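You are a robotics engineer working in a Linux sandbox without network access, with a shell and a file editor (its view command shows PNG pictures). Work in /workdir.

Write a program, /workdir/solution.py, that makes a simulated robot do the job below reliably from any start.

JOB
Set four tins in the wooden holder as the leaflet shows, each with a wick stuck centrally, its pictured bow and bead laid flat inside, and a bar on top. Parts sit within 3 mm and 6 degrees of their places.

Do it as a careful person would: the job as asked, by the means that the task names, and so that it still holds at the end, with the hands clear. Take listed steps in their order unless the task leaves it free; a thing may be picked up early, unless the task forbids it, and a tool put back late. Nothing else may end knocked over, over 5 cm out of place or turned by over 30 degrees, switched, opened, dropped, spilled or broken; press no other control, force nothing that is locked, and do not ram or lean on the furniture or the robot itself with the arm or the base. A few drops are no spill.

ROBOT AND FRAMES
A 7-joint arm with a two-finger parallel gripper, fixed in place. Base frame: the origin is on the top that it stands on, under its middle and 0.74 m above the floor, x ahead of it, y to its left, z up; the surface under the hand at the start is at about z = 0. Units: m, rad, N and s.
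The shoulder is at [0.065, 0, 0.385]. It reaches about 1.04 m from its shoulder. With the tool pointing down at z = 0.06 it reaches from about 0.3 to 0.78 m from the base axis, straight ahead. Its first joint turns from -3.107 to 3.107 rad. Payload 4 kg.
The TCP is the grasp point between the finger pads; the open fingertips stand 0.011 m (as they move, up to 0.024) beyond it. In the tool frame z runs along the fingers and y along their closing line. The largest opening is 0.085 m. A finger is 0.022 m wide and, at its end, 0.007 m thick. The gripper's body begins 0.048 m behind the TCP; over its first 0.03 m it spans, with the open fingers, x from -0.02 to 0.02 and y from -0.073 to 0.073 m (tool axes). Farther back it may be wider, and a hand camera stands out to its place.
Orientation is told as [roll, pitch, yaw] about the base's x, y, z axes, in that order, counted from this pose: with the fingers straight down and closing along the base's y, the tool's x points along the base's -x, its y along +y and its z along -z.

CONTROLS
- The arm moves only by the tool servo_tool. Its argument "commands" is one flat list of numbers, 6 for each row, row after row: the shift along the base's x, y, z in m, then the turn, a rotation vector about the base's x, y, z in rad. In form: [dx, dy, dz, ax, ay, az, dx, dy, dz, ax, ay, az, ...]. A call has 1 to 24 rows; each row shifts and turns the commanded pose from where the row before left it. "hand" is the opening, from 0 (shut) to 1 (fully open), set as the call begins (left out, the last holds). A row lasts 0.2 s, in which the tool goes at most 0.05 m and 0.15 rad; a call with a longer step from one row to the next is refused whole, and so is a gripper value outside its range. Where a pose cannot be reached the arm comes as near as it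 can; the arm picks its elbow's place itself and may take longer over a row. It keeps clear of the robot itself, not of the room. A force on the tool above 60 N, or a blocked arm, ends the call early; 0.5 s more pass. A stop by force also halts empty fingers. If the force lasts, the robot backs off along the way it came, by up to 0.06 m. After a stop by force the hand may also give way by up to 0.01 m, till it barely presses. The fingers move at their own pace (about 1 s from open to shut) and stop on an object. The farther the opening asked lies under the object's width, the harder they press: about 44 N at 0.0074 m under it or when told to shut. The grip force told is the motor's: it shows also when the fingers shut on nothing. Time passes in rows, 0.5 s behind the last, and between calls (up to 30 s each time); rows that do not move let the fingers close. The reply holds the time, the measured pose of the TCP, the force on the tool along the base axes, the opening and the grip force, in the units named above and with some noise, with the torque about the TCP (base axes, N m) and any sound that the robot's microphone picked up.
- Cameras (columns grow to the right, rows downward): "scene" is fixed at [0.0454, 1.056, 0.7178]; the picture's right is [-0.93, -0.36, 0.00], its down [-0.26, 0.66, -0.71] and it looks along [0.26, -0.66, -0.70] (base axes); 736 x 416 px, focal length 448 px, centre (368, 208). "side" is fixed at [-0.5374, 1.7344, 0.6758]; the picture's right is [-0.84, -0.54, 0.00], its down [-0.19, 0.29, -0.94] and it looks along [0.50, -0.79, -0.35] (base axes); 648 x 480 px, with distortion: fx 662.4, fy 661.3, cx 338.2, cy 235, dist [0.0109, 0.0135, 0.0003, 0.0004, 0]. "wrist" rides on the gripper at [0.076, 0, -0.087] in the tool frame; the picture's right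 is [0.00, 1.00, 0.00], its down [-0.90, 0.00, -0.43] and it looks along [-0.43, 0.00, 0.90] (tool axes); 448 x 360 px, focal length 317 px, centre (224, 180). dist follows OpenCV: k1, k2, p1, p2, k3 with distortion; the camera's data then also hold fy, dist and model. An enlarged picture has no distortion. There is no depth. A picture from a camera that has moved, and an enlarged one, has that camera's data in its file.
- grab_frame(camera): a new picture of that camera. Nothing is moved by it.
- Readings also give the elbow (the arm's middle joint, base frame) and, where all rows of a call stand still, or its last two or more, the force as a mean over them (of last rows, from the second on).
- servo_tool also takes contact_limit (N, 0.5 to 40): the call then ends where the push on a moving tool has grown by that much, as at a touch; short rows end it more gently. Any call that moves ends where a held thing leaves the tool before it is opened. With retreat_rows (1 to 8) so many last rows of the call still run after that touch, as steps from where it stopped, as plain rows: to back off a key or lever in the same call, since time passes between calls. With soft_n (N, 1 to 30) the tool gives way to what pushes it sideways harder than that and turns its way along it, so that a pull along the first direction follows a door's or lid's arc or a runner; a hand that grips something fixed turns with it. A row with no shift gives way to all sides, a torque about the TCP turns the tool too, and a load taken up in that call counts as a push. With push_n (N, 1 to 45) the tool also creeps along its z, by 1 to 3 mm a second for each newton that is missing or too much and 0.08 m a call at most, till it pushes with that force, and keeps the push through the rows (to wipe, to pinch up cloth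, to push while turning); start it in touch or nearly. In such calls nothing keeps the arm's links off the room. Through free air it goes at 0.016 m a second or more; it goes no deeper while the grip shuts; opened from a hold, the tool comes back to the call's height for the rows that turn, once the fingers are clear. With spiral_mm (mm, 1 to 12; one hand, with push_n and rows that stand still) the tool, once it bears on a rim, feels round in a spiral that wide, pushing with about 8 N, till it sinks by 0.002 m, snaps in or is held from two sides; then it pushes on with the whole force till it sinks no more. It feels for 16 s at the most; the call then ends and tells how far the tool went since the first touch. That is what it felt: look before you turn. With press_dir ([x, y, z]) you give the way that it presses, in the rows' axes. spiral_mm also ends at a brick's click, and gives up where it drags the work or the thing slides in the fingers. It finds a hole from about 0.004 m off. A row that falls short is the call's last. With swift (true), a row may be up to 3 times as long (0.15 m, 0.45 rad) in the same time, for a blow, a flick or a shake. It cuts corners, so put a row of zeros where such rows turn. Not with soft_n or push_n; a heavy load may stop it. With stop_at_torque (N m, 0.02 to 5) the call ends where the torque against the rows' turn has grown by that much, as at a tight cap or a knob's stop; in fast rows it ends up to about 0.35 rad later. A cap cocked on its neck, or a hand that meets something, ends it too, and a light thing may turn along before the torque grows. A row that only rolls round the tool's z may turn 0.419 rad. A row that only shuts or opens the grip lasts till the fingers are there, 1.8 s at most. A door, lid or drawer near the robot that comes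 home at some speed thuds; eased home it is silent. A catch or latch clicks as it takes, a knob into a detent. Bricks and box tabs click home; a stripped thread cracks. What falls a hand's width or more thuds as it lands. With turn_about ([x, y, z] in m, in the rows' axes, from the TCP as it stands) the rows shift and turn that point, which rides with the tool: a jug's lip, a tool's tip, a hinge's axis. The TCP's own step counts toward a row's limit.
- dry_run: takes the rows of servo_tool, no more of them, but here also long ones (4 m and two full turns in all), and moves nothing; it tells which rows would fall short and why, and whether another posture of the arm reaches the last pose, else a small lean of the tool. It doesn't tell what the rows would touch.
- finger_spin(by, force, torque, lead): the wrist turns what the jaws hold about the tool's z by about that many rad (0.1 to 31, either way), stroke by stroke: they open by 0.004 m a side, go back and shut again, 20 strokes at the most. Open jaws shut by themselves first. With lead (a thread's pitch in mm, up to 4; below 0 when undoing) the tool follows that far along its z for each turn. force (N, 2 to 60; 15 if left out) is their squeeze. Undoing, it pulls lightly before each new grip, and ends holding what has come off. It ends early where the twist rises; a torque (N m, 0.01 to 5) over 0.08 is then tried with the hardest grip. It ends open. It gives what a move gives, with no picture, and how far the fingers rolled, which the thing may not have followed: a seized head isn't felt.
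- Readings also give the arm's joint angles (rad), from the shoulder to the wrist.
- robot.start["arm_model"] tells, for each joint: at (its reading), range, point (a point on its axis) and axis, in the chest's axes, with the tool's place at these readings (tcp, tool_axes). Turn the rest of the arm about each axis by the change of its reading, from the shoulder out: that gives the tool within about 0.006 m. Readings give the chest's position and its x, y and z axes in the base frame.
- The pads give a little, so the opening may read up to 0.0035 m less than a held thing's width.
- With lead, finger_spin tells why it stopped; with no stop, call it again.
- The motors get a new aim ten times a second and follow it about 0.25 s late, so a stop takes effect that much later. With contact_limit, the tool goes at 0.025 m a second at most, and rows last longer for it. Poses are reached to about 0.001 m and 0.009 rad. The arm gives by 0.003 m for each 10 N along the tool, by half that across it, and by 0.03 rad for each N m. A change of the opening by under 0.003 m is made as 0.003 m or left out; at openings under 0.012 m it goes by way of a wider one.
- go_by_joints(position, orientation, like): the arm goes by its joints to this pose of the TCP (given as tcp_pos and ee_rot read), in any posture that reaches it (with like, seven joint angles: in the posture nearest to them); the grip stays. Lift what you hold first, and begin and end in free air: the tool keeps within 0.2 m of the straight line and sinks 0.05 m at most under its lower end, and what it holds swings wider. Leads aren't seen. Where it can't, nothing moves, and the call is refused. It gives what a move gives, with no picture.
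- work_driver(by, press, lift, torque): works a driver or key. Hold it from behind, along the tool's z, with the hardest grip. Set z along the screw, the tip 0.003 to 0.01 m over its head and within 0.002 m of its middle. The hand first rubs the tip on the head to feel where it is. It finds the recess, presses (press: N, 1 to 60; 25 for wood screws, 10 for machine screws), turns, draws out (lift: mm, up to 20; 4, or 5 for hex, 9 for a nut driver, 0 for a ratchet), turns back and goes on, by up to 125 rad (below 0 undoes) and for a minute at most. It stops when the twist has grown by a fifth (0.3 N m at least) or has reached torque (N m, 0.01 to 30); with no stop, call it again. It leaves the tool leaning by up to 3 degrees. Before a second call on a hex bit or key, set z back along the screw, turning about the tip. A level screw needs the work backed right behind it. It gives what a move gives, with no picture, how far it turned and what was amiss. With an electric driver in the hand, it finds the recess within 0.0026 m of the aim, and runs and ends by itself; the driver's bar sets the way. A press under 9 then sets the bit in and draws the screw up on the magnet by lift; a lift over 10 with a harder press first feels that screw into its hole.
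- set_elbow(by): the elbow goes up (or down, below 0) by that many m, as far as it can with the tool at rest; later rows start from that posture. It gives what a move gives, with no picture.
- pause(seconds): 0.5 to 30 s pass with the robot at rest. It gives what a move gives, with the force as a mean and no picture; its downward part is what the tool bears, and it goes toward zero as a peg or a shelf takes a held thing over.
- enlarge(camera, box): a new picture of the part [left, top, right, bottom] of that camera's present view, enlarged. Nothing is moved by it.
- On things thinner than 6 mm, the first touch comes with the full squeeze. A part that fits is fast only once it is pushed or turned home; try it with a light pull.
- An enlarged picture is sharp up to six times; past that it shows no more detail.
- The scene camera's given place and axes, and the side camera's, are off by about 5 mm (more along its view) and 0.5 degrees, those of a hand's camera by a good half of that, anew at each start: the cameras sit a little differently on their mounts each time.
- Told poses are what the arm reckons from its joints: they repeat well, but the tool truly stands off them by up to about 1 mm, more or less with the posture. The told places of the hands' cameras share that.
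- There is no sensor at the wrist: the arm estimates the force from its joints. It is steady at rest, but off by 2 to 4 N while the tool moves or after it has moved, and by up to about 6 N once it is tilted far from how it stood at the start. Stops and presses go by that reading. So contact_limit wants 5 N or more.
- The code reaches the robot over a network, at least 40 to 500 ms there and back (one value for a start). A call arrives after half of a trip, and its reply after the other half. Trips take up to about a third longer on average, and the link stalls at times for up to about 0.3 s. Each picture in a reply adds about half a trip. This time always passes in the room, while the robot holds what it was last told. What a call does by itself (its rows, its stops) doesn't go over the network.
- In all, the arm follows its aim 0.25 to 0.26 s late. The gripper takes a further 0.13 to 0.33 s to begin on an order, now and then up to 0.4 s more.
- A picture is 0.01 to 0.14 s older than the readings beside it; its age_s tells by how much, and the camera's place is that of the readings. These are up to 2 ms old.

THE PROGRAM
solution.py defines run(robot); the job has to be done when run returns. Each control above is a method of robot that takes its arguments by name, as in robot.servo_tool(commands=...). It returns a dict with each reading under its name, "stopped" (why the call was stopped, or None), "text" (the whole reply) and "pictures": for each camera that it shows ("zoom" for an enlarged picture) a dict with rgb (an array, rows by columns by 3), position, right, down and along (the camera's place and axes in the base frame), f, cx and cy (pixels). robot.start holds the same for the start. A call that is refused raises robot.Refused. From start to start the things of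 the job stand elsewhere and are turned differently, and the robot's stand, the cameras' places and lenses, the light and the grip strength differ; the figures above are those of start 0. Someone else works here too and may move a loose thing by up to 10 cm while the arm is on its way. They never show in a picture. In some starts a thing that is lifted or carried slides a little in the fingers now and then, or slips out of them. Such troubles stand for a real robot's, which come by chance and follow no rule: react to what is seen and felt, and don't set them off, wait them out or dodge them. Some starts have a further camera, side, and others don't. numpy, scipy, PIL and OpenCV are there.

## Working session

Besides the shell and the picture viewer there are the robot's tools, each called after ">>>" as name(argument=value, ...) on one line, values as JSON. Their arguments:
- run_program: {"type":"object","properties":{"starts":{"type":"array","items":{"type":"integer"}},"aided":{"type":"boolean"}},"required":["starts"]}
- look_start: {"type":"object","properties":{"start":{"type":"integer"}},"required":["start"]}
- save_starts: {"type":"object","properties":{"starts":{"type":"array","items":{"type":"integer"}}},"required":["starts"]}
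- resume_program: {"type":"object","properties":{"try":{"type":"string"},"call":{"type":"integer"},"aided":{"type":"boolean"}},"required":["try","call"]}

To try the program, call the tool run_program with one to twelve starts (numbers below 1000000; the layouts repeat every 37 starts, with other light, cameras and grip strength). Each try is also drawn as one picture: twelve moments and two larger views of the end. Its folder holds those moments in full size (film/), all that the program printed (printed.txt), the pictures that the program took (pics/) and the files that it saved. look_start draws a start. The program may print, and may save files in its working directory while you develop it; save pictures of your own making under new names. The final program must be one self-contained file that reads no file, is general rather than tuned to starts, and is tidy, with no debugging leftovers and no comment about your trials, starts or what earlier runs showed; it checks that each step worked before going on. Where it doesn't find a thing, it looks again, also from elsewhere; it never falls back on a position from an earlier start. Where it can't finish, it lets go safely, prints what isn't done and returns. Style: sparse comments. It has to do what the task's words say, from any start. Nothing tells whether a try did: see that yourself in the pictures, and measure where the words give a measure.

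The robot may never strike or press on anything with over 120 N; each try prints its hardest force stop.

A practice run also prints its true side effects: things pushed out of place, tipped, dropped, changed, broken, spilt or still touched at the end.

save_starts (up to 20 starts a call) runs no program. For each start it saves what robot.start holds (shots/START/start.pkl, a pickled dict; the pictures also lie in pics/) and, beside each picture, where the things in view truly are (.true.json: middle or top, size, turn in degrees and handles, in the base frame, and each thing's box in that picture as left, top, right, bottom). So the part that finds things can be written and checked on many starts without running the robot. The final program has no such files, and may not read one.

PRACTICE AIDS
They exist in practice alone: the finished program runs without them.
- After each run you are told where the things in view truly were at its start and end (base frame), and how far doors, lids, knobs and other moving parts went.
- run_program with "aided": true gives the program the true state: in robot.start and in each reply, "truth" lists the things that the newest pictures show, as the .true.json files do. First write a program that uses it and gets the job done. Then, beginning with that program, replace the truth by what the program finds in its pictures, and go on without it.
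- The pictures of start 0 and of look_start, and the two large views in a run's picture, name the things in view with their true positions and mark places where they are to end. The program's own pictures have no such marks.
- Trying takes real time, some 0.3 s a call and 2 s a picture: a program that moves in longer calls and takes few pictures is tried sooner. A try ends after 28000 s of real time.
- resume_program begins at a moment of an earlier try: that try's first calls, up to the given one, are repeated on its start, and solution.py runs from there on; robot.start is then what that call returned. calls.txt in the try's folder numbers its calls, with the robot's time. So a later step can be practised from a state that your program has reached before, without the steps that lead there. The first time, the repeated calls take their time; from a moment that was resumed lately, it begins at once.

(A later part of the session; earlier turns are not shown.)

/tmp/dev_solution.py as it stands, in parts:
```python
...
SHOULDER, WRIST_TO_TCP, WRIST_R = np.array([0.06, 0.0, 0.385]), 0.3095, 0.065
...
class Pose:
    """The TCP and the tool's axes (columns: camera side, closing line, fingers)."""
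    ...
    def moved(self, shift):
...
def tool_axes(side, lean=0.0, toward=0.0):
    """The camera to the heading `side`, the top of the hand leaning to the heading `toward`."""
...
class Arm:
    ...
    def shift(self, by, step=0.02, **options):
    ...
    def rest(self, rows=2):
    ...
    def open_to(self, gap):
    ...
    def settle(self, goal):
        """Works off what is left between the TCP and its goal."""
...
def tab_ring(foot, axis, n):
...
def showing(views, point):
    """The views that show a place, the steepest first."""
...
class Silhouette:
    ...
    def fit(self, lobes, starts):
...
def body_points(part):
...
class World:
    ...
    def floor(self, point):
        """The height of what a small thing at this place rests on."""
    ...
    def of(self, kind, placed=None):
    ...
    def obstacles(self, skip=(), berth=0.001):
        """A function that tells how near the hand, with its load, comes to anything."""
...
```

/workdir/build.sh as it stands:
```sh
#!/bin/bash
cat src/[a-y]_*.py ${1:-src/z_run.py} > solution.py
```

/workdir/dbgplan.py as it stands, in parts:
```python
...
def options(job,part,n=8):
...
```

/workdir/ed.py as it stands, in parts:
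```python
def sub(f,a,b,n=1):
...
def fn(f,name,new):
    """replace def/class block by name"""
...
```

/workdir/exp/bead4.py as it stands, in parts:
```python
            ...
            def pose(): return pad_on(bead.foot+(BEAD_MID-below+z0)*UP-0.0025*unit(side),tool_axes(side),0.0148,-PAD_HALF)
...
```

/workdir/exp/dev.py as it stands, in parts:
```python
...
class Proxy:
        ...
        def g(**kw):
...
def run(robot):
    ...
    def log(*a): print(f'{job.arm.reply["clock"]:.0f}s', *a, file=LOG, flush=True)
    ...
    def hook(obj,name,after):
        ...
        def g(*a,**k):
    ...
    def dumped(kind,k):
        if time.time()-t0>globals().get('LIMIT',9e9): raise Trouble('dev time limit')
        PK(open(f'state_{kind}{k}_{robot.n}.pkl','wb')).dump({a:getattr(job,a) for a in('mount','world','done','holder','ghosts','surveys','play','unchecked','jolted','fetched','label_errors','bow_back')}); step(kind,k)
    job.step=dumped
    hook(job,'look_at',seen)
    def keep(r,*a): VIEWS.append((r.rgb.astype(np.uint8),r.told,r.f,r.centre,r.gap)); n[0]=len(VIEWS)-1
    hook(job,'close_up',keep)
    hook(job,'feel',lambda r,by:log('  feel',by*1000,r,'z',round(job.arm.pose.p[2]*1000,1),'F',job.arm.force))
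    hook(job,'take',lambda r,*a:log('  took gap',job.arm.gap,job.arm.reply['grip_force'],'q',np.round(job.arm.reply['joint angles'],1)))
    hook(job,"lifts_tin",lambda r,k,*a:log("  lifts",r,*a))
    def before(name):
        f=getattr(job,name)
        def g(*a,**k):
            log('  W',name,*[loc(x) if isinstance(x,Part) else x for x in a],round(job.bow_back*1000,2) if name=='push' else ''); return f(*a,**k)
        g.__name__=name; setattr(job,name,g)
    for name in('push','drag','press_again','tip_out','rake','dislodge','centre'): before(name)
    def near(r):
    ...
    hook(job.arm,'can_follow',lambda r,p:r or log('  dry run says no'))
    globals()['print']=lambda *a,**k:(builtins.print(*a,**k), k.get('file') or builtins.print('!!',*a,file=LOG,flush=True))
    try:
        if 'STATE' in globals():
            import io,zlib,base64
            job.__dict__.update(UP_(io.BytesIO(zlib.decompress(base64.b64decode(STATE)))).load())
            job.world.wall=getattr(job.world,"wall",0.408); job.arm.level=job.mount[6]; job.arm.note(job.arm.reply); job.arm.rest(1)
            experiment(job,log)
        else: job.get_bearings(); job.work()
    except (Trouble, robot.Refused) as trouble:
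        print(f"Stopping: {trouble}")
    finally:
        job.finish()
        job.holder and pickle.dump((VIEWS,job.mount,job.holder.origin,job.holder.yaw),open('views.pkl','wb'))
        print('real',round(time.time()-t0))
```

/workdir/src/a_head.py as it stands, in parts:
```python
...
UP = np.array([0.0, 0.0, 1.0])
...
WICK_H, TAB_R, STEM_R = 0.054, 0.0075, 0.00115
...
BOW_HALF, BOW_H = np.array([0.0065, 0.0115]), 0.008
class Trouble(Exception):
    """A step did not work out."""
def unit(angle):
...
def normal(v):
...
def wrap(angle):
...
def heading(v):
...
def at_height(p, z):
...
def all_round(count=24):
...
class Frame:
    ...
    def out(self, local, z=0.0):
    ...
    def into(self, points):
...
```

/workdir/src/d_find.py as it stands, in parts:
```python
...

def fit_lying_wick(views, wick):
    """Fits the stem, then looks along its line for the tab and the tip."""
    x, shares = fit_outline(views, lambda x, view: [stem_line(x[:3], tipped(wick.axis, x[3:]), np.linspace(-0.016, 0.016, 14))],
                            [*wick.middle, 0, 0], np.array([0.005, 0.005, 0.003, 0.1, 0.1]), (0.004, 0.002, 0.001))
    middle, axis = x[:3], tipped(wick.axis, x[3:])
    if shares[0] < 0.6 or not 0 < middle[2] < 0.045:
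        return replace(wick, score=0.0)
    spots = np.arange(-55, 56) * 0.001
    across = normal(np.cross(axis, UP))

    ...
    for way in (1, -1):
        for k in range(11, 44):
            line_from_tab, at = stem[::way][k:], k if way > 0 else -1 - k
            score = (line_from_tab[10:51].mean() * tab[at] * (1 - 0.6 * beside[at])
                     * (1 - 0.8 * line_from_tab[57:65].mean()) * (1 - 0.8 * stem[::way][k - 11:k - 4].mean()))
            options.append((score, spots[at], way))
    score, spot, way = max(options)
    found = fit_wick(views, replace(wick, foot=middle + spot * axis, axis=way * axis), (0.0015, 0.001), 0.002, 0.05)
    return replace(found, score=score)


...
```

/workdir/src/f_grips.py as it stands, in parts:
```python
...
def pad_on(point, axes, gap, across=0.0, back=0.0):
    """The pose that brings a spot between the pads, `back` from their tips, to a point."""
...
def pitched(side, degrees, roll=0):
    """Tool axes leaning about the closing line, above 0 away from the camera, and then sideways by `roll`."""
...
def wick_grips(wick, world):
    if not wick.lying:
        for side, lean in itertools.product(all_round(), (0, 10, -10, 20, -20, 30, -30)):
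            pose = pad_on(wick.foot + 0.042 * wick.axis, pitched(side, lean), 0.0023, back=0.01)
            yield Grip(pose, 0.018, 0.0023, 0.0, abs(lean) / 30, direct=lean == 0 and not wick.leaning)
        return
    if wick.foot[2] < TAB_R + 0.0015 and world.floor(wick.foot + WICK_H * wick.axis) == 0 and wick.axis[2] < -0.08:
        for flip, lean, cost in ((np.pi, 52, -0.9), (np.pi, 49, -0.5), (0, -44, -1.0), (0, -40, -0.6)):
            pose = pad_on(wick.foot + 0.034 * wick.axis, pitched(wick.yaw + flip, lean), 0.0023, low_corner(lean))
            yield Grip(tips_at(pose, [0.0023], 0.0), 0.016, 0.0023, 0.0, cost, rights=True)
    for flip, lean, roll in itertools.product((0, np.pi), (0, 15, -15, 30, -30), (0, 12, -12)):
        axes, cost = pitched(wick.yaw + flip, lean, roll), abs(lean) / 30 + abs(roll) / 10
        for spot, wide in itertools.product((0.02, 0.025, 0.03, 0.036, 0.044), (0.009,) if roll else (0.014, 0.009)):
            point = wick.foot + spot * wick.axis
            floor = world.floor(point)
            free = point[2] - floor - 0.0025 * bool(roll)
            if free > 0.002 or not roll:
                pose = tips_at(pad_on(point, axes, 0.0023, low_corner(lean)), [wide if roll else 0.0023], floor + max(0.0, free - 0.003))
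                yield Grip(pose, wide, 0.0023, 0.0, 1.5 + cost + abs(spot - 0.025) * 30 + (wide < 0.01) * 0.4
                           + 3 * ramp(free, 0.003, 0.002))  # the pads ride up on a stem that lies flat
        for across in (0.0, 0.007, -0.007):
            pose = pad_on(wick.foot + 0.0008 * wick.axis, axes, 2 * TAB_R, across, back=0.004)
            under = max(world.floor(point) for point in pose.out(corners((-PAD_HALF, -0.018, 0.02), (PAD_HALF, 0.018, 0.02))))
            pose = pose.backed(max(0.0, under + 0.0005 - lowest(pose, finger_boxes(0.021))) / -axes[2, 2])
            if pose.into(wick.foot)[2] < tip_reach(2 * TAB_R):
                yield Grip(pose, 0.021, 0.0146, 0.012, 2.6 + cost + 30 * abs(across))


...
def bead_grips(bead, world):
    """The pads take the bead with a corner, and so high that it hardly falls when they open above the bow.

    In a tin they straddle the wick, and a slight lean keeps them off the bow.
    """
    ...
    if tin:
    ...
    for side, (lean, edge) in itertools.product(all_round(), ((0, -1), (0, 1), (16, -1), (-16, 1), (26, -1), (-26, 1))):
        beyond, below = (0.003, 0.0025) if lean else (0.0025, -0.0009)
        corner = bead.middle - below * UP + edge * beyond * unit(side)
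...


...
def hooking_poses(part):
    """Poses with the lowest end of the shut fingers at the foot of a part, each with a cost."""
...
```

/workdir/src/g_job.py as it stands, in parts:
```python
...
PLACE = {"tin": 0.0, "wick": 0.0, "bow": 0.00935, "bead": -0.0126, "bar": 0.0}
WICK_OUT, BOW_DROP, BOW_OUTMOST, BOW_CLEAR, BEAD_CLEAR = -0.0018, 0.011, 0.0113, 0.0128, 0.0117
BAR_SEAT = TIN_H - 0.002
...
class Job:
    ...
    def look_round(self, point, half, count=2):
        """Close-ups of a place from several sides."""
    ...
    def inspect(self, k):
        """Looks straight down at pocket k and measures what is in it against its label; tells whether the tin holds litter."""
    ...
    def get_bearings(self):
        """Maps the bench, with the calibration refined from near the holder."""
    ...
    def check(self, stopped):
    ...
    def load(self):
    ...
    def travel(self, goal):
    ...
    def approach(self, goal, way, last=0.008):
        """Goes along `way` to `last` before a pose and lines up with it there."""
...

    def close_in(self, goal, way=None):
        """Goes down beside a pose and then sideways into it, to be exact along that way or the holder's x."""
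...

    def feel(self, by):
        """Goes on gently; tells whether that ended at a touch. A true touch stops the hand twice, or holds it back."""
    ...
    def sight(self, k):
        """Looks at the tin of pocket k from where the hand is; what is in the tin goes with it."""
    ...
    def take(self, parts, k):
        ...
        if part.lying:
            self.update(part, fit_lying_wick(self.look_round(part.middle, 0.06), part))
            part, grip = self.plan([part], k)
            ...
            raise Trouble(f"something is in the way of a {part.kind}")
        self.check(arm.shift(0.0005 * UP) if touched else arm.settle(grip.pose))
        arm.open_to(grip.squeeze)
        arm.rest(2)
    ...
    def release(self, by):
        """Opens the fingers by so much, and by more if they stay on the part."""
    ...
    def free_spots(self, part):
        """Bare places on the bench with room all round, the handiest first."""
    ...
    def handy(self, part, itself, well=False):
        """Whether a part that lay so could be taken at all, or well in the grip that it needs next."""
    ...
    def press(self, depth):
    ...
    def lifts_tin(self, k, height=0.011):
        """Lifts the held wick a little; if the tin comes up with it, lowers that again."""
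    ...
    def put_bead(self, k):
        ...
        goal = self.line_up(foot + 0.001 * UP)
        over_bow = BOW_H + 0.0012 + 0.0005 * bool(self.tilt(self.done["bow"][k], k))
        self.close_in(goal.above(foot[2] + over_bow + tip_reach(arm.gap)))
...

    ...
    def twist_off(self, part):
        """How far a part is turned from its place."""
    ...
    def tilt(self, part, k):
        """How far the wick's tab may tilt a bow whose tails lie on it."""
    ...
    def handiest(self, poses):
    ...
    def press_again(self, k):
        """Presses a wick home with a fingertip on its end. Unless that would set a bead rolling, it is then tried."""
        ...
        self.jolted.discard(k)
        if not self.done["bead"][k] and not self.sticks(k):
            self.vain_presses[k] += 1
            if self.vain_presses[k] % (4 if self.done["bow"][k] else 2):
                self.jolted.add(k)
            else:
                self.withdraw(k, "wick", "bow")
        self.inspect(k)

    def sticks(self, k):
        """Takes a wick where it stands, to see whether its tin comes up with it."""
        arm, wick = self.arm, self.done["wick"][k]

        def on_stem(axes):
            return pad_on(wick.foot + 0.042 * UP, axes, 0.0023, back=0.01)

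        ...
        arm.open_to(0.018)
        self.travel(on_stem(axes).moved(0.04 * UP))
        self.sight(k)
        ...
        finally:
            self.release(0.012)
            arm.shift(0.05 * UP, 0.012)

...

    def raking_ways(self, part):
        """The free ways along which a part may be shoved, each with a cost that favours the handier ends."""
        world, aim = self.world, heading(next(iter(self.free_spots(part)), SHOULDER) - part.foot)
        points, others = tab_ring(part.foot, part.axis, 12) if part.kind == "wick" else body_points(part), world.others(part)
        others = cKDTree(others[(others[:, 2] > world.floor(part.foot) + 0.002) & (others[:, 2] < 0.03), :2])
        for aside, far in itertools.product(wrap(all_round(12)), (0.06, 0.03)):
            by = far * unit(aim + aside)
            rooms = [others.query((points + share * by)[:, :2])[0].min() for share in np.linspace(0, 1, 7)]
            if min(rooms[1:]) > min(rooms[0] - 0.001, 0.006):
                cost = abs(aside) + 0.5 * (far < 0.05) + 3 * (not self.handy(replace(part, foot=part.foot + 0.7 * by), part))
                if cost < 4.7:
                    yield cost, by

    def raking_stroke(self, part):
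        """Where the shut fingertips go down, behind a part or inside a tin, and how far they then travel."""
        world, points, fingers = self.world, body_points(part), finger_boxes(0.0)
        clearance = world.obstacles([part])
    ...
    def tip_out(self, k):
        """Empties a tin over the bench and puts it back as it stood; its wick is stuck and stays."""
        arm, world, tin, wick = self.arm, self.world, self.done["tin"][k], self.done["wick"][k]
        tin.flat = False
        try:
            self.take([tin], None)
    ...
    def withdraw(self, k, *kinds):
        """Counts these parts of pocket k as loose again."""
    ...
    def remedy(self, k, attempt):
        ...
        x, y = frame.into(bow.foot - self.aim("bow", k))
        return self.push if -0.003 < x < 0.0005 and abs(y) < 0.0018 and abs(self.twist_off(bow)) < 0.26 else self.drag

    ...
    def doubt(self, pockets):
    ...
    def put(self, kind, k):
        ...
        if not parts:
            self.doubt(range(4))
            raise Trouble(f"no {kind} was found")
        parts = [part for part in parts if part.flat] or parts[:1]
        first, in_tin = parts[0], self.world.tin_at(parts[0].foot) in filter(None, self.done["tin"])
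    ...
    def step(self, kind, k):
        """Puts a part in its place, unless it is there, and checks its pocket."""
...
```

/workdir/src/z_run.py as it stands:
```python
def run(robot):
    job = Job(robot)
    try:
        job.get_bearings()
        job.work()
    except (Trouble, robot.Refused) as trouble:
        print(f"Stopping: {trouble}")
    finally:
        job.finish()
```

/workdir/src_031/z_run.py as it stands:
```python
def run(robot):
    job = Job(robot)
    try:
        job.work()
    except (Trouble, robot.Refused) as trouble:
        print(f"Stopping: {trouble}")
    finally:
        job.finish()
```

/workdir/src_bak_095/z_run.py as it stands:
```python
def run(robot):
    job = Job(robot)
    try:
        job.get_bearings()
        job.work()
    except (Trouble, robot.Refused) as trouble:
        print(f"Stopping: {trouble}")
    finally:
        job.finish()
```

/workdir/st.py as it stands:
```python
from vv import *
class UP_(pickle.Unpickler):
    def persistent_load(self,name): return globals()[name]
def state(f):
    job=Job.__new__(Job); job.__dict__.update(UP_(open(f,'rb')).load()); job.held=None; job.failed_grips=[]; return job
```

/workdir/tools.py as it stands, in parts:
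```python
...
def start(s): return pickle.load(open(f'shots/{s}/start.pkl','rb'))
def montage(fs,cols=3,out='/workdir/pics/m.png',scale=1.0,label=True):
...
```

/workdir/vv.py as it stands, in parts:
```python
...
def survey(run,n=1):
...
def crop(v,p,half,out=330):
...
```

View /workdir/pics/m.png

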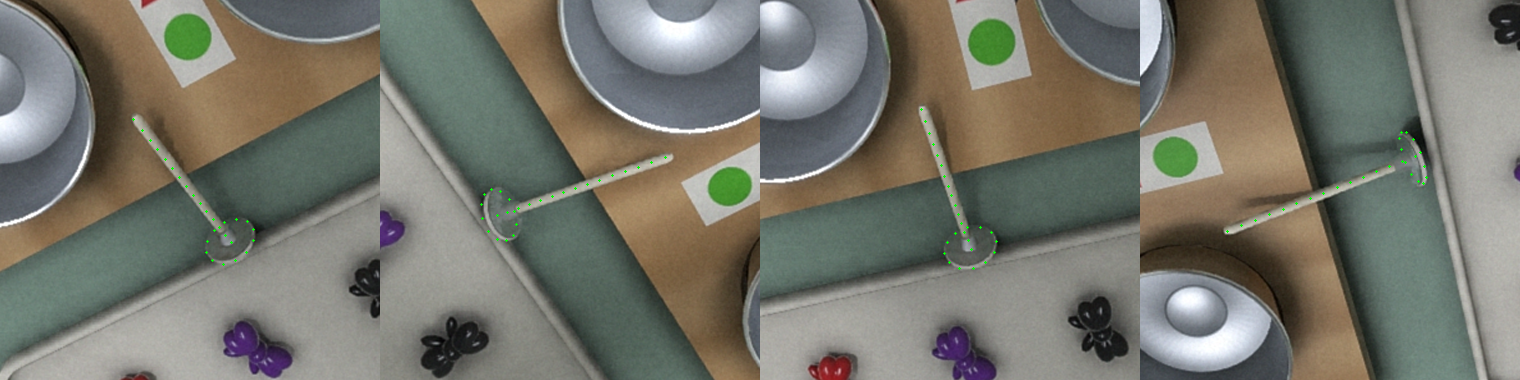

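```bash
cd /workdir; python - <<E
from ed import *
sub('d_find','''def fit_lying_wick(views, wick):
    """Fits the stem, then looks along its line for the tab and the tip."""''','''def fit_along_stem(views, wick):
    """Fits a lying wick's stem, then looks along its line for the tab and the tip."""''')
sub('d_find','''    return replace(found, score=score)
''','''    return replace(found, score=max(score, found.score - 0.3))


def fit_lying_wick(views, wick, hopeless=0.2):
    """Where the first fit is poor, the stem may slope because it rests on an edge."""
    fits = [fit_along_stem(views, wick)]
    if hopeless <= fits[0].score < 0.65:
        middle = at_height(wick.middle, max(wick.middle[2], 0.012))
        for slope in (0.3, -0.3, 0.0):
            axis = normal(unit(heading(wick.axis)) + slope * UP)
            fits.append(fit_along_stem(views, replace(wick, foot=middle - axis * WICK_H / 2, axis=axis)))
    return max(fits, key=lambda fit: fit.score)
''')
sub('g_job','fit_lying_wick(self.look_round(part.middle, 0.06), part)','fit_lying_wick(self.look_round(part.middle, 0.06), part, hopeless=0)')
sub('g_job','''            self.doubt(range(4))
            raise Trouble(f"no {kind} was found")''','''            self.doubt(range(4))
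            self.ghosts = [ghost for ghost in self.ghosts if ghost.kind != kind] + [ghost for ghost in self.ghosts if ghost.kind == kind][1:]
            raise Trouble(f"no {kind} was found")''')
E
./build.sh; cat dbgplan.py; ./brief 101 20 0 2200 150 | grep -v ' I #' | head -50; ls runs/101_start20 | grep state_wick; python - <<E
from vv import *
V,h=survey('runs/101_start20',1)
p=h.out(np.array([-0.07,-0.239]),0.006)
vs=showing(V,p)[:3]
montage([crop(v,p,0.11,480)[0] for v in vs],3)
print(p,h.origin,np.degrees(h.yaw))
E
```

```text
from st import *
def options(job,part,n=8):
    w=job.world; cl=w.obstacles([part]); R=[]
    for g in GRIPS[part.kind](part,w):
        if within_reach(g.pose) and within_reach(g.hover):
            room=min(cl(g.pose.backed(b),g.wide) for b in (0,0.02,0.04,0.065))
            R.append((g.cost+strain(g.pose)+2*(not g.direct)+risk(room),g.cost,room*1000,*np.degrees(g.pose.tilt)[:2],g.pose.twist,g.wide,np.linalg.norm(g.pose.wrist)))
    R.sort(); print(len(R)); print(np.array(R[:n]))
    return R
217s PLAN 0 tin [-196.64 81.05 0. ] yaw -0.2
252s PLAN 1 tin [-208.78 226.2 0. ] yaw -0.2
284s PLAN 2 tin [-202.57 -43.69 0. ] yaw -0.2
319s PLAN 3 tin [199.62 291.75 0. ] yaw -0.2 cost 1.0 lean [ 26. -15. 0.]
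356s PLAN 0 wick [ 144.92 -113. 0. ]
420s lifts True
430s PLAN 1 wick [ 52.1 -272.57 5.3 ] yaw -0.2 ax [-0.01 0.01 1. ]
475s lifts True
485s PLAN 2 wick [ 22.8 -329.39 0. ] cost 0.33 direct False lean [-9. 5. 0.]
514s parked
514s PLAN 2 wick [-180. -80. 0.]
578s lifts False
618s W press_again 2 
651s lifts False 0.004
663s W press_again 2 
698s lifts False 0.004
704s W withdraw 2 ('wick', 'bow')
710s PLAN 2 wick [ 44.92 -43.06 8. ]
753s lifts True
763s W dislodge wick [ -70.4 -239.03 5.64] yaw -90.3 ax [-0. -1. 0.03] 
763s W rake wick [ -70.4 -239.03 5.64] yaw -90.3 ax [-0. -1. 0.03] 
!! wick 4: a wick is out of reach
888s PLAN 3 wick [ -70.28 -238.96 6.12] yaw -90.3 ax [-0. -1. 0.] cost 3.6 direct False lean [-30. 0. 0.]
900s W dislodge wick [ -70.8 -238.65 6.41] yaw -90.4 ax [-0. -1. 0.] 
900s W rake wick [ -70.8 -238.65 6.41] yaw -90.4 ax [-0. -1. 0.] 
!! wick 4: a wick is out of reach
1047s PLAN 3 wick [ -70.29 -238.74 6.61] yaw -90.4 ax [-0. -1. -0.] cost 3.6 direct False lean [-30. 0. 0.]
1071s UNFLIP [1.18, 0.456, -0.023, 2.049, 0.019, 0.641, 2.48]
1079s W dislodge wick [ -70.92 -237.02 6.79] yaw -90.3 ax [-0. -1. -0.01] 
1079s W rake wick [ -70.92 -237.02 6.79] yaw -90.3 ax [-0. -1. -0.01] 
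1197s W dislodge wick [ -75.43 -240.3 6.17] yaw -90.0 ax [ 0. -1. 0.01] 
1197s W rake wick [ -75.43 -240.3 6.17] yaw -90.0 ax [ 0. -1. 0.01] 
!! wick 4: a wick is out of reach
1350s W dislodge wick [ -75.11 -240.08 5.57] yaw -90.0 ax [ 0. -1. 0.01] 
1350s W rake wick [ -75.11 -240.08 5.57] yaw -90.0 ax [ 0. -1. 0.01] 
!! wick 4: a wick is out of reach
1395s UNFLIP [0.791, 0.257, -0.113, 2.197, -0.346, 1.23, 2.695]
1492s W dislodge wick [ -74.95 -239.92 6.55] yaw -90.1 ax [ 0. -1. -0.02] 
1492s W rake wick [ -74.95 -239.92 6.55] yaw -90.1 ax [ 0. -1. -0.02] 
!! wick 4: a wick is out of reach
1625s W dislodge wick [ -75.23 -240.05 5.99] yaw -89.9 ax [ 0. -1. 0.01] 
1625s W rake wick [ -75.23 -240.05 5.99] yaw -89.9 ax [ 0. -1. 0.01] 
!! wick 4: a wick is out of reach
1748s W dislodge wick [ -75.13 -240.02 6.02] yaw -90.1 ax [ 0. -1. 0.01] 
1748s W rake wick [ -75.13 -240.02 6.02] yaw -90.1 ax [ 0. -1. 0.01] 
1863s PLAN 3 wick [ -38.34 -236.69 6.45] yaw -102.5 ax [-0.21 -0.98 0. ] cost 2.6 direct False
1906s PLAN 3 wick [ -38.72 -236.56 7.01] yaw -102.5 ax [-0.21 -0.98 -0. ] cost 2.6 direct False
1943s parked
1943s PLAN 3 wick [-243.42 -53.43 7.5 ] yaw 29.8 ax [ 0.86 0.5 -0.12] cost -0.9 direct False rights True lean [-26. 45. 0.]
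1951s PLAN 3 wick [-245.19 -49.35 6.41] yaw 26.3 ax [ 0.89 0.44 -0.1 ] cost -0.9 direct False rights True lean [-23. 47. 0.]
state_wick0_231.pkl
state_wick1_1610.pkl
state_wick1_291.pkl
state_wick2_1614.pkl
state_wick2_330.pkl
state_wick2_348.pkl
state_wick2_505.pkl
state_wick3_1070.pkl
state_wick3_1170.pkl
state_wick3_1270.pkl
state_wick3_1278.pkl
state_wick3_1399.pkl
state_wick3_1430.pkl
state_wick3_1618.pkl
state_wick3_545.pkl
state_wick3_645.pkl
state_wick3_756.pkl
state_wick3_773.pkl
state_wick3_968.pkl
[0.17 0.21 0.01] [0.24 0.45 0.  ] 0.17869790943090208
```

View /workdir/pics/m.png

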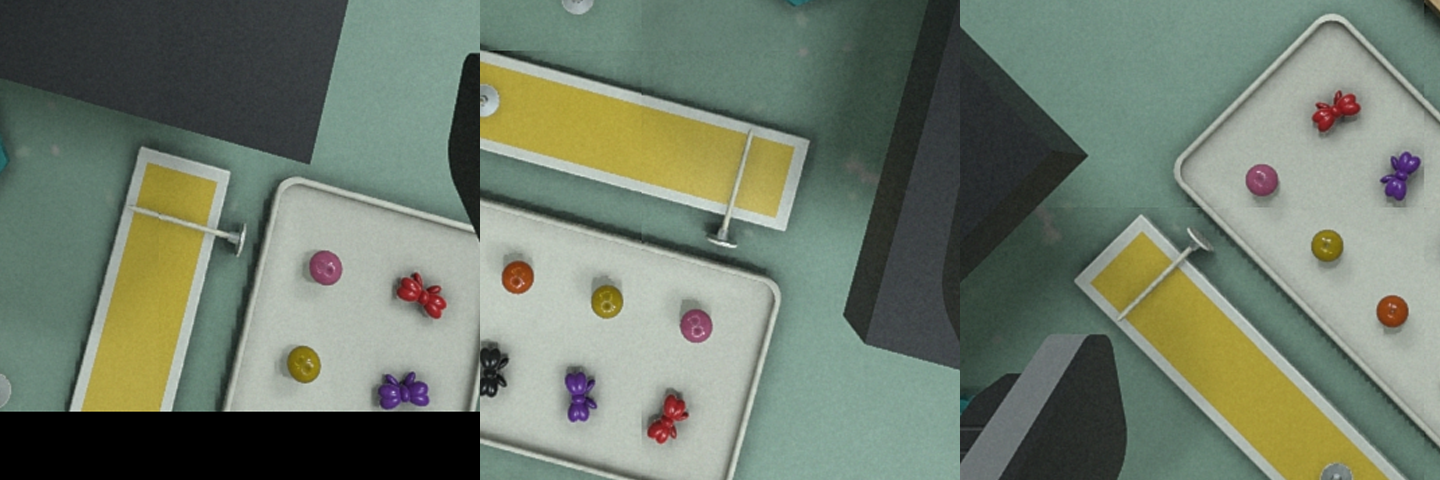

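```bash
cd /workdir; python - <<E
from dbgplan import *
import time
for f in ('505','545','773','968','1170'):
    job=state(f'runs/101_start20/state_wick{2 if f=="505" else 3}_{f}.pkl'); w=job.world; h=job.holder
    part=[p for p in w.of('wick') if p.lying][0]
    print(f,h.into(part.foot)*1000,part.foot[2],part.axis, 'floor',w.floor(part.foot))
    R=options(job,part,3)
    ways=list(job.raking_ways(part)); print('ways',[(round(c,1),round(np.degrees(heading(b)-h.yaw)),round(np.linalg.norm(b),2)) for c,b in ways])
    cl=w.obstacles([part])
    P=[(c,p) for c,p in hooking_poses(part)]; P2=[(c,p) for c,p in P if cl(p.moved(0.02*UP),0)>-0.01]; print(len(P),len(P2))
E
```

```text
505 [ -70.4  -239.03] 0.005637939912051517 [-0.   -1.    0.03] floor 0.0
21
[[ 14.15   3.6   -3.05 -30.     0.06   0.27   0.02   0.4 ]
 [ 32.31   5.   -19.81 -15.     0.03   0.37   0.01   0.29]
 [ 32.71   5.4  -19.81 -15.     0.03   0.37   0.01   0.29]]
ways []
285 212
545 [ -70.4  -239.03] 0.005637939912051517 [-0.   -1.    0.03] floor 0.0
21
[[ 14.15   3.6   -3.05 -30.     0.06   0.27   0.02   0.4 ]
 [ 32.31   5.   -19.81 -15.     0.03   0.37   0.01   0.29]
 [ 32.71   5.4  -19.81 -15.     0.03   0.37   0.01   0.29]]
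ways []
285 212
773 [ -70.92 -237.02] 0.006787665408012755 [-0.   -1.   -0.01] floor 0.0
21
[[ 30.09   3.31 -19.28 -15.     0.02   0.34   0.02   0.32]
 [ 33.07   5.   -20.57 -15.     0.02   0.37   0.01   0.29]
 [ 33.27   5.15 -20.59 -15.     0.02   0.38   0.01   0.29]]
ways [(np.float64(4.0), -171, np.float64(0.06)), (np.float64(4.5), -171, np.float64(0.03))]
285 220
968 [ -75.11 -240.08] 0.005569121527619993 [ 0.   -1.    0.01] floor 0.0
20
[[ 32.64   5.   -20.13 -15.    -0.04   0.36   0.01   0.29]
 [ 32.9    5.33 -19.89 -15.    -0.04   0.38   0.01   0.28]
 [ 33.04   5.4  -20.13 -15.    -0.04   0.36   0.01   0.29]]
ways []
277 197
1170 [ -75.23 -240.05] 0.005987230037675401 [ 0.   -1.    0.01] floor 0.0
20
[[ 32.66   5.   -20.15 -15.    -0.07   0.37   0.01   0.29]
 [ 32.92   5.33 -19.91 -15.    -0.07   0.38   0.01   0.28]
 [ 33.06   5.4  -20.15 -15.    -0.07   0.37   0.01   0.29]]
ways []
277 200
```

```bash
cd /workdir; python - <<E
from ed import *
fn('g_job','raking_ways','''
    def raking_ways(self, part):
        """The free ways along which a part may be shoved, each with a cost that favours the handier ends."""
        world, aim = self.world, heading(next(iter(self.free_spots(part)), SHOULDER) - part.foot)
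        points, others = tab_ring(part.foot, part.axis, 12) if part.kind == "wick" else body_points(part), world.others(part)
        others = cKDTree(others[(others[:, 2] > world.floor(part.foot) + 0.002) & (others[:, 2] < 0.03), :2])
        for way, far in itertools.product(part.yaw + all_round(12), (0.06, 0.03)):
            by = far * unit(way)
            rooms = [others.query((points + share * by)[:, :2])[0].min() for share in np.linspace(0, 1, 7)]
            snag = max(0.0, min(rooms[0] - 0.001, 0.006) - min(rooms[1:]))
            if snag < 0.002:
                cost = abs(wrap(way - aim)) + 0.5 * (far < 0.05) + 500 * snag
                cost += 3 * (not self.handy(replace(part, foot=part.foot + 0.7 * by), part))
                if cost < 4.7:
                    yield cost, by
''')
sub('f_grips','itertools.product((0, np.pi), (0, 15, -15, 30, -30), (0, 12, -12)):\n        axes, cost = pitched(wick.yaw','itertools.product((0, np.pi), (0, 15, -15, 30, -30, 42, -42), (0, 12, -12)):\n        axes, cost = pitched(wick.yaw')
E
./build.sh; python - <<E
from dbgplan import *
import time
for f in ('545','773','968','1170'):
    job=state(f'runs/101_start20/state_wick3_{f}.pkl'); w=job.world; h=job.holder
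    part=[p for p in w.of('wick') if p.lying][0]
    R=options(job,part,3)
    ways=list(job.raking_ways(part)); print('ways',[(round(float(c),1),round(np.degrees(heading(b)-h.yaw)),round(float(np.linalg.norm(b)),2)) for c,b in ways])
    t=time.time()
    try: s,st=job.raking_stroke(part); print(h.into(s.p)*1000,np.degrees(s.tilt),st*1000,time.time()-t)
    except Trouble as e: print(e,time.time()-t)
E
```

```text
31
[[ 14.15   3.6   -3.05 -30.     0.06   0.27   0.02   0.4 ]
 [ 25.07   6.05 -11.52 -42.     0.09   0.25   0.01   0.44]
 [ 25.47   6.45 -11.52 -42.     0.09   0.25   0.01   0.44]]
ways [(2.3, 0, 0.06), (3.9, 180, 0.06), (4.4, 180, 0.03)]
[ -84.72 -248.64] [-6.89 16.63  0.  ] [64.   -0.14  0.  ] 1.15561842918396
31
[[ 23.61   6.05 -10.06 -42.     0.06   0.25   0.01   0.44]
 [ 24.01   6.45 -10.06 -42.     0.06   0.25   0.01   0.44]
 [ 27.1    5.9  -13.7  -42.     0.06   0.25   0.01   0.44]]
ways [(2.3, 0, 0.06), (3.9, 180, 0.06), (4.4, 180, 0.03)]
[ -86.57 -245.95] [-12.73  12.73   0.  ] [64.  -0.1  0. ] 1.1643054485321045
30
[[ 26.03   6.05 -12.48 -42.    -0.11   0.24   0.01   0.44]
 [ 26.43   6.45 -12.48 -42.    -0.11   0.24   0.01   0.44]
 [ 29.27   5.9  -15.87 -42.    -0.11   0.25   0.01   0.43]]
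ways [(2.2, 0, 0.06), (3.9, -180, 0.06), (4.4, -180, 0.03)]
[ -81.09 -250.89] [-13.01  31.41   0.  ] [64.    0.17  0.  ] 1.2250666618347168
30
[[ 26.09   6.05 -12.54 -42.    -0.2    0.25   0.01   0.44]
 [ 26.49   6.45 -12.54 -42.    -0.2    0.25   0.01   0.44]
 [ 29.33   5.9  -15.93 -42.    -0.2    0.25   0.01   0.43]]
ways [(2.2, 0, 0.06), (3.9, -180, 0.06), (4.4, -180, 0.03)]
[ -78.19 -250.89] [-13.01  31.41   0.  ] [64.   0.3  0. ] 1.2730498313903809
```

```bash
cd /workdir; python - <<E
from ed import *
sub('f_grips','(0, 15, -15, 30, -30, 42, -42), (0, 12, -12)','(0, 15, -15, 30, -30), (0, 12, -12)')
E
for s in 20 21 22 23 24 25; do echo "== $s: $(grep -c 'W push' runs/101_start$s/log.txt) push $(grep -c 'W drag' runs/101_start$s/log.txt) drag $(grep -c 'W press_again' runs/101_start$s/log.txt) press $(grep -c 'W centre' runs/101_start$s/log.txt) centre"; done; for s in 21 22 24 25; do echo == $s; grep -E 'W push|W drag|W centre|INSPECT' runs/101_start$s/log.txt | grep -B1 -A1 'W push\|W drag' | grep -v '^--' | sed 's/INSPECT #[0-9]* //; s/ s[01]\.[0-9]*//g; s/ 0\.0 m/ m/g; s/  */ /g' | cut -c1-120 | head -26; done
```

```text
== 20: 9 push 9 drag 13 press 0 centre
== 21: 7 push 10 drag 15 press 8 centre
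== 22: 0 push 3 drag 6 press 3 centre
== 23: 0 push 0 drag 0 press 0 centre
== 24: 0 push 6 drag 24 press 1 centre
== 25: 0 push 15 drag 26 press 8 centre
== 21
724s 0 | tin [ 0.04 -0.19] m0.07 | wick [-1.53 -0.31] m0.52 | bow [11.56 -0.15] -4.8 m1.19
724s W push 0 7.8
748s 0 | tin [ 0.07 -0.14] m0.05 | wick [-1.5 -0.28] m0.52 | bow [11.6 -0.11] -5.0 m1.20
748s W push 0 7.55
769s 0 | tin [ 0.13 -0.04] m0.04 | wick [-1.42 -0.17] m0.52 | bow [11.65 -0.01] -5.0 m1.21
769s W push 0 7.33
792s 0 | tin [ 0.03 -0.13] m0.04 | wick [-2.32 -0.2 ] m0.78 | bow [11.57 -0.09] -4.9 m0.86
792s W drag 0 
819s 0 | tin [-0.38 0.07] m0.13 | wick [-2.61 -0.14] m0.87 | bow [11.05 0.79] m0.85
1550s 2 | tin [-0.45 0.42] m0.20 | wick [-2.08 0.95] m0.76 | bow [11.64 1.26] 1.3 m1.05
1550s W drag 2 
1578s 2 | tin [-0.62 0.01] m0.21 | wick [-2.28 0.57] m0.78 | bow [10.89 -0.17] -0.6 m0.84
1838s 2 | tin [-0.04 -0.38] m0.13 | wick [-1.66 0.34] m0.59 | bow [12.08 -1.61] -6.2 m1.14
1838s W drag 2 
1867s 2 | tin [-0.73 0.41] m0.28 | wick [-2.38 1.09] m0.87 | bow [10.76 0.35] -0.3 m0.84
2162s 2 | tin [ 0.12 -0.36] m0.13 | wick [-1.44 0.45] m0.58 | bow [13.4 -1.11] -3.9 m1.46
2162s W drag 2 
2191s 2 | tin [-0.44 -0.36] m0.19 | wick [-2.02 0.44] m0.69 | bow [11.08 0.13] -0.0 m0.87
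3524s 3 | tin [-0.54 -0.73] m0.30 | wick [-2.13 -0.65] m0.74 | bow [10.93 -0.41] 3.7 m1.07
3524s W push 3 7.31
3554s 3 | tin [-0.61 -0.75] m0.32 | wick [-2.18 -0.74] m0.77 | bow [10.85 -0.43] 3.7 m1.07
3554s W push 3 7.31
3589s 3 | tin [-0.48 -0.7 ] m0.28 | wick [-1.9 -0.61] m0.67 | bow [10.98 -0.37] 3.8 m1.07
3589s W push 3 7.31
3611s 3 | tin [-0.48 -0.8 ] m0.31 | wick [-1.92 -0.65] m0.68 | bow [11. -0.5] 3.6 m1.06
3611s W push 3 7.28
== 22
690s 2 | tin [0.45 0.34] m0.19 | wick [-1.24 0.96] m0.60 | bow [12.32 0.33] -0.3 m1.09
690s W drag 2 
710s 2 | tin [-0.39 0.07] m0.13 | wick [-2.05 0.65] m0.72 | bow [11.05 0.44] -0.3 m0.87
1197s 3 | tin [-0.44 -0.82] m0.31 | wick [-2.18 -0.07] m0.73 | bow [12.5 -2.04] -1.1 m1.34
1197s W drag 3 
1218s 3 | tin [-0.46 -0.81] m0.31 | wick [-2.11 -0.04] m0.70 | bow [10.9 -0.44] -0.2 m0.87
1503s 3 | tin [ 0.22 -0.23] m0.11 | wick [-1.7 0.66] m0.71 | bow [12.92 -2.2 ] -1.3 m1.46
1503s W drag 3 
1526s 3 | tin [-0.5 -0.08] m0.17 | wick [-2.45 0.67] m0.85 | bow [10.72 0.22] -0.5 m0.77
== 24
1502s 1 | tin [ 0.07 -0.29] m0.10 | wick [-1.65 -0.69] m0.60 | bow [12.75 -0.21] -0.2 m1.22
1502s W drag 1 
1526s 1 | tin [-0.05 -0.4 ] m0.13 | wick [-1.77 -0.76] m0.64 | bow [11.44 -0.32] -0.0 m0.84
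1616s 2 | tin [ 0.69 -0.26] m0.25 | wick [-1.39 0.42] m0.73 | bow [12.34 0.03] 1.2 m1.09
1616s W drag 2 
1638s 2 | tin [ 0.56 -0.35] m0.22 | wick [-1.54 0.33] m0.73 | bow [11.39 -0.01] -0.0 m0.87
2049s 1 | tin [-0.34 -0.21] m0.13 | wick [-2.15 -0.47] m0.73 | bow [11.85 -0.85] -1.3 m1.07
2049s W drag 1 
2079s 1 | tin [-0.27 -0.17] m0.11 | wick [-1.99 -0.53] m0.69 | bow [11.23 -0.15] -0.0 m0.84
2662s 1 | tin [-0.56 0.05] m0.19 | wick [-2.14 -0.68] m0.75 | bow [10.45 3.69] 14.6 m2.44
2662s W drag 1 
2691s 1 | tin [-0.44 -0.08] m0.15 | wick [-1.9 -0.95] m0.71 | bow [11.16 -1.1 ] m0.93
2844s 1 | tin [-0.34 -0.22] m0.14 | wick [-2.27 -0.33] m0.76 | bow [11.52 -1.17] 0.1 m1.00
2844s W drag 1 
2870s 1 | tin [-0.45 -0.15] m0.16 | wick [-2.37 -0.24] m0.80 | bow [10.67 -0.16] -0.0 m0.87
3201s 1 | tin [ 0.27 -0.23] m0.12 | wick [-1.71 -0.01] m0.66 | bow [9.93 9.22] 43.3 m7.21
3201s W drag 1 
3227s 1 | tin [-0.17 -0.68] m0.23 | wick [-2.19 -0.51] m0.75 | bow [10.05 4.78] 30.2 m5.03
== 25
993s 1 | tin [-0.4 -0.27] m0.16 | wick [-2.18 0.38] m0.74 | bow [12.14 -0.82] -2.1 m1.16
993s W drag 1 
1016s 1 | tin [-0.51 -0.19] m0.18 | wick [-2.31 0.43] m0.78 | bow [10.97 0.05] -0.1 m0.83
1065s 1 | tin [0.1 0.42] m0.14 | wick [-1.71 1.19] m0.69 | bow [11.85 0.7 ] -0.2 m0.97
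1065s W drag 1 
1086s 1 | tin [-0.1 0.19] m0.07 | wick [-1.88 1.01] m0.71 | bow [11.43 0.96] -0.4 m0.89
1552s 1 | tin [0.63 0.16] m0.22 | wick [-1.33 -0.17] m0.66 | bow [12.1 0. ] 0.5 m1.01
1552s W drag 1 
1573s 1 | tin [ 0.21 -0.45] m0.17 | wick [-1.77 -0.67] m0.66 | bow [11.62 0.28] 0.4 m0.88
1766s 1 | tin [0.89 0.35] m0.32 | wick [-1.12 1.52] m0.77 | bow [13.62 1. ] -0.2 m1.53
1766s W drag 1 
1789s 1 | tin [0.47 0.16] m0.17 | wick [-1.57 1.56] m0.82 | bow [11.76 0.68] -0.3 m0.94
2482s 3 | tin [0.89 0.05] m0.30 | wick [-1.57 0.23] m0.82 | bow [12.02 0.37] 0.2 m1.00
2482s W drag 3 
2510s 3 | tin [-0.12 -0.63] m0.21 | wick [-2.63 -0.52] m0.89 | bow [10.7 -0.53] 0.1 m0.65
2725s 1 | tin [-0.64 -0.37] m0.25 | wick [-2.34 0.11] m0.78 | bow [11.32 -2.79] 4.4 m1.26
2725s W drag 1 
2756s 1 | tin [-0.48 -0.55] m0.24 | wick [-2.17 0.06] m0.73 | bow [11.22 0.44] 0.4 m0.95
2798s 1 | tin [-0.46 0.54] m0.24 | wick [-2.18 1.05] m0.81 | bow [11.58 2.94] 1.4 m1.30
2798s W drag 1 
2820s 1 | tin [-0. 0.84] m0.28 | wick [-1.71 1.36] m0.73 | bow [11.67 0.58] m0.91
2980s 1 | tin [-0.19 -0.58] m0.20 | wick [-1.73 1.74] m0.93 | bow [12. 0.04] 0.9 m1.06
2980s W drag 1 
3004s 1 | tin [-0.59 0.25] m0.21 | wick [-2.23 2.7 ] m1.17 | bow [11.21 1.98] 0.7 m1.09
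3470s 1 | tin [-0.42 -0.18] m0.15 | wick [-1.7 1.4] m0.73 | bow [11.84 0.14] -2.6 m1.07
3470s W drag 1 
```

```bash
cd /workdir; python - <<E
from ed import *
sub('g_job','BEAD_CLEAR = -0.0018, 0.011, 0.0113, 0.0128, 0.0117','BEAD_CLEAR = -0.0018, 0.011, 0.0113, 0.0128, 0.012')
sub('f_grips','(0.003, 0.0025) if lean else (0.0025, -0.0009)','(0.003, 0.0025) if lean else (0.0014, -0.0011)')
sub('g_job','over_bow = BOW_H + 0.0012 + 0.0005 * bool(self.tilt(self.done["bow"][k], k))','over_bow = BOW_H + 0.0017 + 0.0003 * bool(self.tilt(self.done["bow"][k], k))')
sub('g_job','''        self.check(arm.shift(0.0005 * UP) if touched else arm.settle(grip.pose))
''','''        if part.kind == "bead" and grip.direct and not touched:
            self.close_in(grip.pose, grip.pose.axes[:, 0])
        else:
            self.check(arm.shift(0.0005 * UP) if touched else arm.settle(grip.pose))
''')
sub('g_job','''        return self.push if -0.003 < x < 0.0005 and abs(y) < 0.0018 and abs(self.twist_off(bow)) < 0.26 else self.drag''',
'''        short = -0.003 < x < 0.0005 - 0.015 * min(abs(self.twist_off(bow)), 0.1)
        return self.push if short and abs(y) < 0.0018 and abs(self.twist_off(bow)) < 0.26 and attempt % 3 < 2 else self.drag''')
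sub('g_job','''        if not self.done["bead"][k] and not self.sticks(k):
            self.vain_presses[k] += 1
            if self.vain_presses[k] % (4 if self.done["bow"][k] else 2):
                self.jolted.add(k)
            else:
                self.withdraw(k, "wick", "bow")
        self.inspect(k)
''','''        if self.done["bead"][k] or self.sticks(k):
            self.vain_presses[k] = 0
        else:
            self.vain_presses[k] += 1
            if self.vain_presses[k] % (4 if self.done["bow"][k] else 2):
                self.jolted.add(k)
            else:
                self.withdraw(k, "wick", "bow")
        self.inspect(k)
''')
sub('g_job','''        """Takes a wick where it stands, to see whether its tin comes up with it."""''','''        """Takes a wick by its very end, so as not to lever it off, to see whether its tin comes up with it."""''')
sub('g_job','return pad_on(wick.foot + 0.042 * UP, axes, 0.0023, back=0.01)','return pad_on(wick.foot + WICK_H * UP, axes, 0.0023, back=0.0035)')
sub('g_job','self.travel(on_stem(axes).moved(0.04 * UP))','self.travel(on_stem(axes).moved(0.02 * UP))')
sub('g_job','''            self.release(0.012)
            arm.shift(0.05 * UP, 0.012)''','''            self.release(0.012)
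            arm.shift(0.03 * UP, 0.012)''')
sub('g_job','''        """Empties a tin over the bench and puts it back as it stood; its wick is stuck and stays."""
''','''        """Empties a tin over the bench and puts it back as it stood; its wick is stuck and stays."""
        while k in self.jolted and self.done["wick"][k]:
            self.press_again(k)
''')
E
cat > exp/wicks7.py <<'E'

def experiment(job,log):
    t0=time.time(); arm=job.arm
    job.get_bearings()
    for kind in ('tin','wick'):
        for k in range(4):
            for _ in range(8):
                if job.done[kind][k] and k not in job.unchecked: break
                job.step(kind,k)
    def top(k,depth):
        wick=job.done['wick'][k]
        axes = job.handiest([Pose(wick.foot + WICK_H * UP, tool_axes(job.holder.yaw + side)) for side in all_round(4)]).axes
        arm.open_to(0.0)
        job.travel(pad_on(wick.foot + (WICK_H + 0.02) * UP, axes, 0.0))
        job.approach(pad_on(wick.foot + WICK_H * UP + 0.003 * axes[:, 1], axes, 0.0), -UP, 0.004)
        if job.feel(-0.009 * UP):
            job.press(depth)
        job.check(arm.shift(0.004 * UP, 0.001)); job.check(arm.shift(0.02 * UP))
    def test(k,over=0.0035,press=0,shove=0):
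        wick=job.done['wick'][k]
        on=lambda axes: pad_on(wick.foot + WICK_H * UP, axes, 0.0023, back=over)
        axes = job.handiest([on(tool_axes(job.holder.yaw + side)) for side in (0, np.pi)]).axes
        arm.open_to(0.018); job.travel(on(axes).moved((over+0.017) * UP)); job.sight(k)
        job.close_in(on(axes), axes[:, 1])
        arm.open_to(0.0); arm.rest(2)
        log('  gap',arm.gap)
        low=arm.pose
        if shove:
            for by in (0.0005 * UP, -0.0045*shove * unit(job.holder.yaw), 0.0045*shove * unit(job.holder.yaw)): arm.shift(by, 0.002)
        if press: job.press(press)
        job.sight(k)
        r=job.lifts_tin(k,0.004)
        if not r: arm.shift(low.p - arm.pose.p, 0.002)
        job.release(0.012); arm.shift((over+0.025) * UP, 0.012)
        job.inspect(k)
        return r
    n=int(arm.reply['clock'])%2
    while time.time()-t0<1500:
        k=n%4 if job.done['wick'][n%4] else 0; n+=1
        try:
            r=test(k,0.022,shove=1 if job.play[k]@unit(job.holder.yaw)>0 else -1); log('X shove',k,r)
            if r: continue
            for a in range(3):
                mode=(n+n//4+a)%2
                if mode: top(k,0.002); r=test(k)
                else: r=test(k,press=0.002)
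                log('X loose',['grip','top'][mode],k,a,r)
                if r: break
            if r:
                mode=(n//2+n//8)%2
                if mode: top(k,0.002)
                r=test(k); log('X stuck',['test','top'][mode],k,r)
        except Trouble as e:
            log('X trouble',e); arm.open_to(0.03); arm.shift(0.04*UP)
E
python - <<E
import pickle,numpy as np
s=open('/workdir/exp/dev.py').read()
if 'close_in' not in s:
    s=s.replace("    hook(job,'take',","    hook(job,'close_in',lambda r,g,*a:log('  feel closein',job.holder.into(job.arm.pose.p)*1000-job.holder.into(g.p)*1000,round((job.arm.pose.p-g.p)[2]*1000,2)))\n    hook(job,'take',")
    open('/workdir/exp/dev.py','w').write(s)
for n in (2,7): print(n,pickle.load(open(f'/workdir/shots/{n}/start.pkl','rb'))['tcp_pos'])
E
cat mkdrops.py; grep -h "tcp_pos" runs/101_start2*/calls.txt | head -3; head -c 300 runs/101_start20/trace.txt
```

```text
2 [0.5359, -0.091, 0.2416]
7 [0.5284, 0.1803, 0.3104]
import pickle,sys
def mk(D,limit):
    out={tuple(pickle.load(open(f'/workdir/shots/{s}/start.pkl','rb'))['tcp_pos']):d for s,d in D.items()}
    assert len(out)==len(D)
    open('/workdir/solution.py','a').write(f'\nDROPS={out!r}\nLIMIT={limit}\n')
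1 1s servo 1 [0. 0. 0. 0. 0. 0.] -> [-81.2 473.6 322.6] [2. 0. 2.] q [ 1.73  0.52 -0.21  1.46  0.11  1.18  1.19] F [-0.  0.  0.] 0.0851 
2 2s servo 1 [0. 0. 0. 0. 0. 0.] -> [-81.2 473.6 322.6] [2. 0. 2.] q [ 1.73  0.52 -0.21  1.46  0.11  1.18  1.19] F [-0.  0. -0.] 0.0851 
3 8s servo 24 [  385.8  -1
```

```bash
cd /workdir; ./build.sh exp/dev.py && echo "LIMIT=1800" >> solution.py; sed -i 's/        else: job.get_bearings(); job.work()/        elif min(np.linalg.norm(np.subtract(robot.r.start["tcp_pos"],p)) for p in ([0.5359,-0.091,0.2416],[0.5284,0.1803,0.3104]))<0.002: experiment(job,log)\n        else: job.get_bearings(); job.work()/' solution.py; cat exp/wicks7.py >> solution.py; python -c "import solution"
```

```text
(no output)
```

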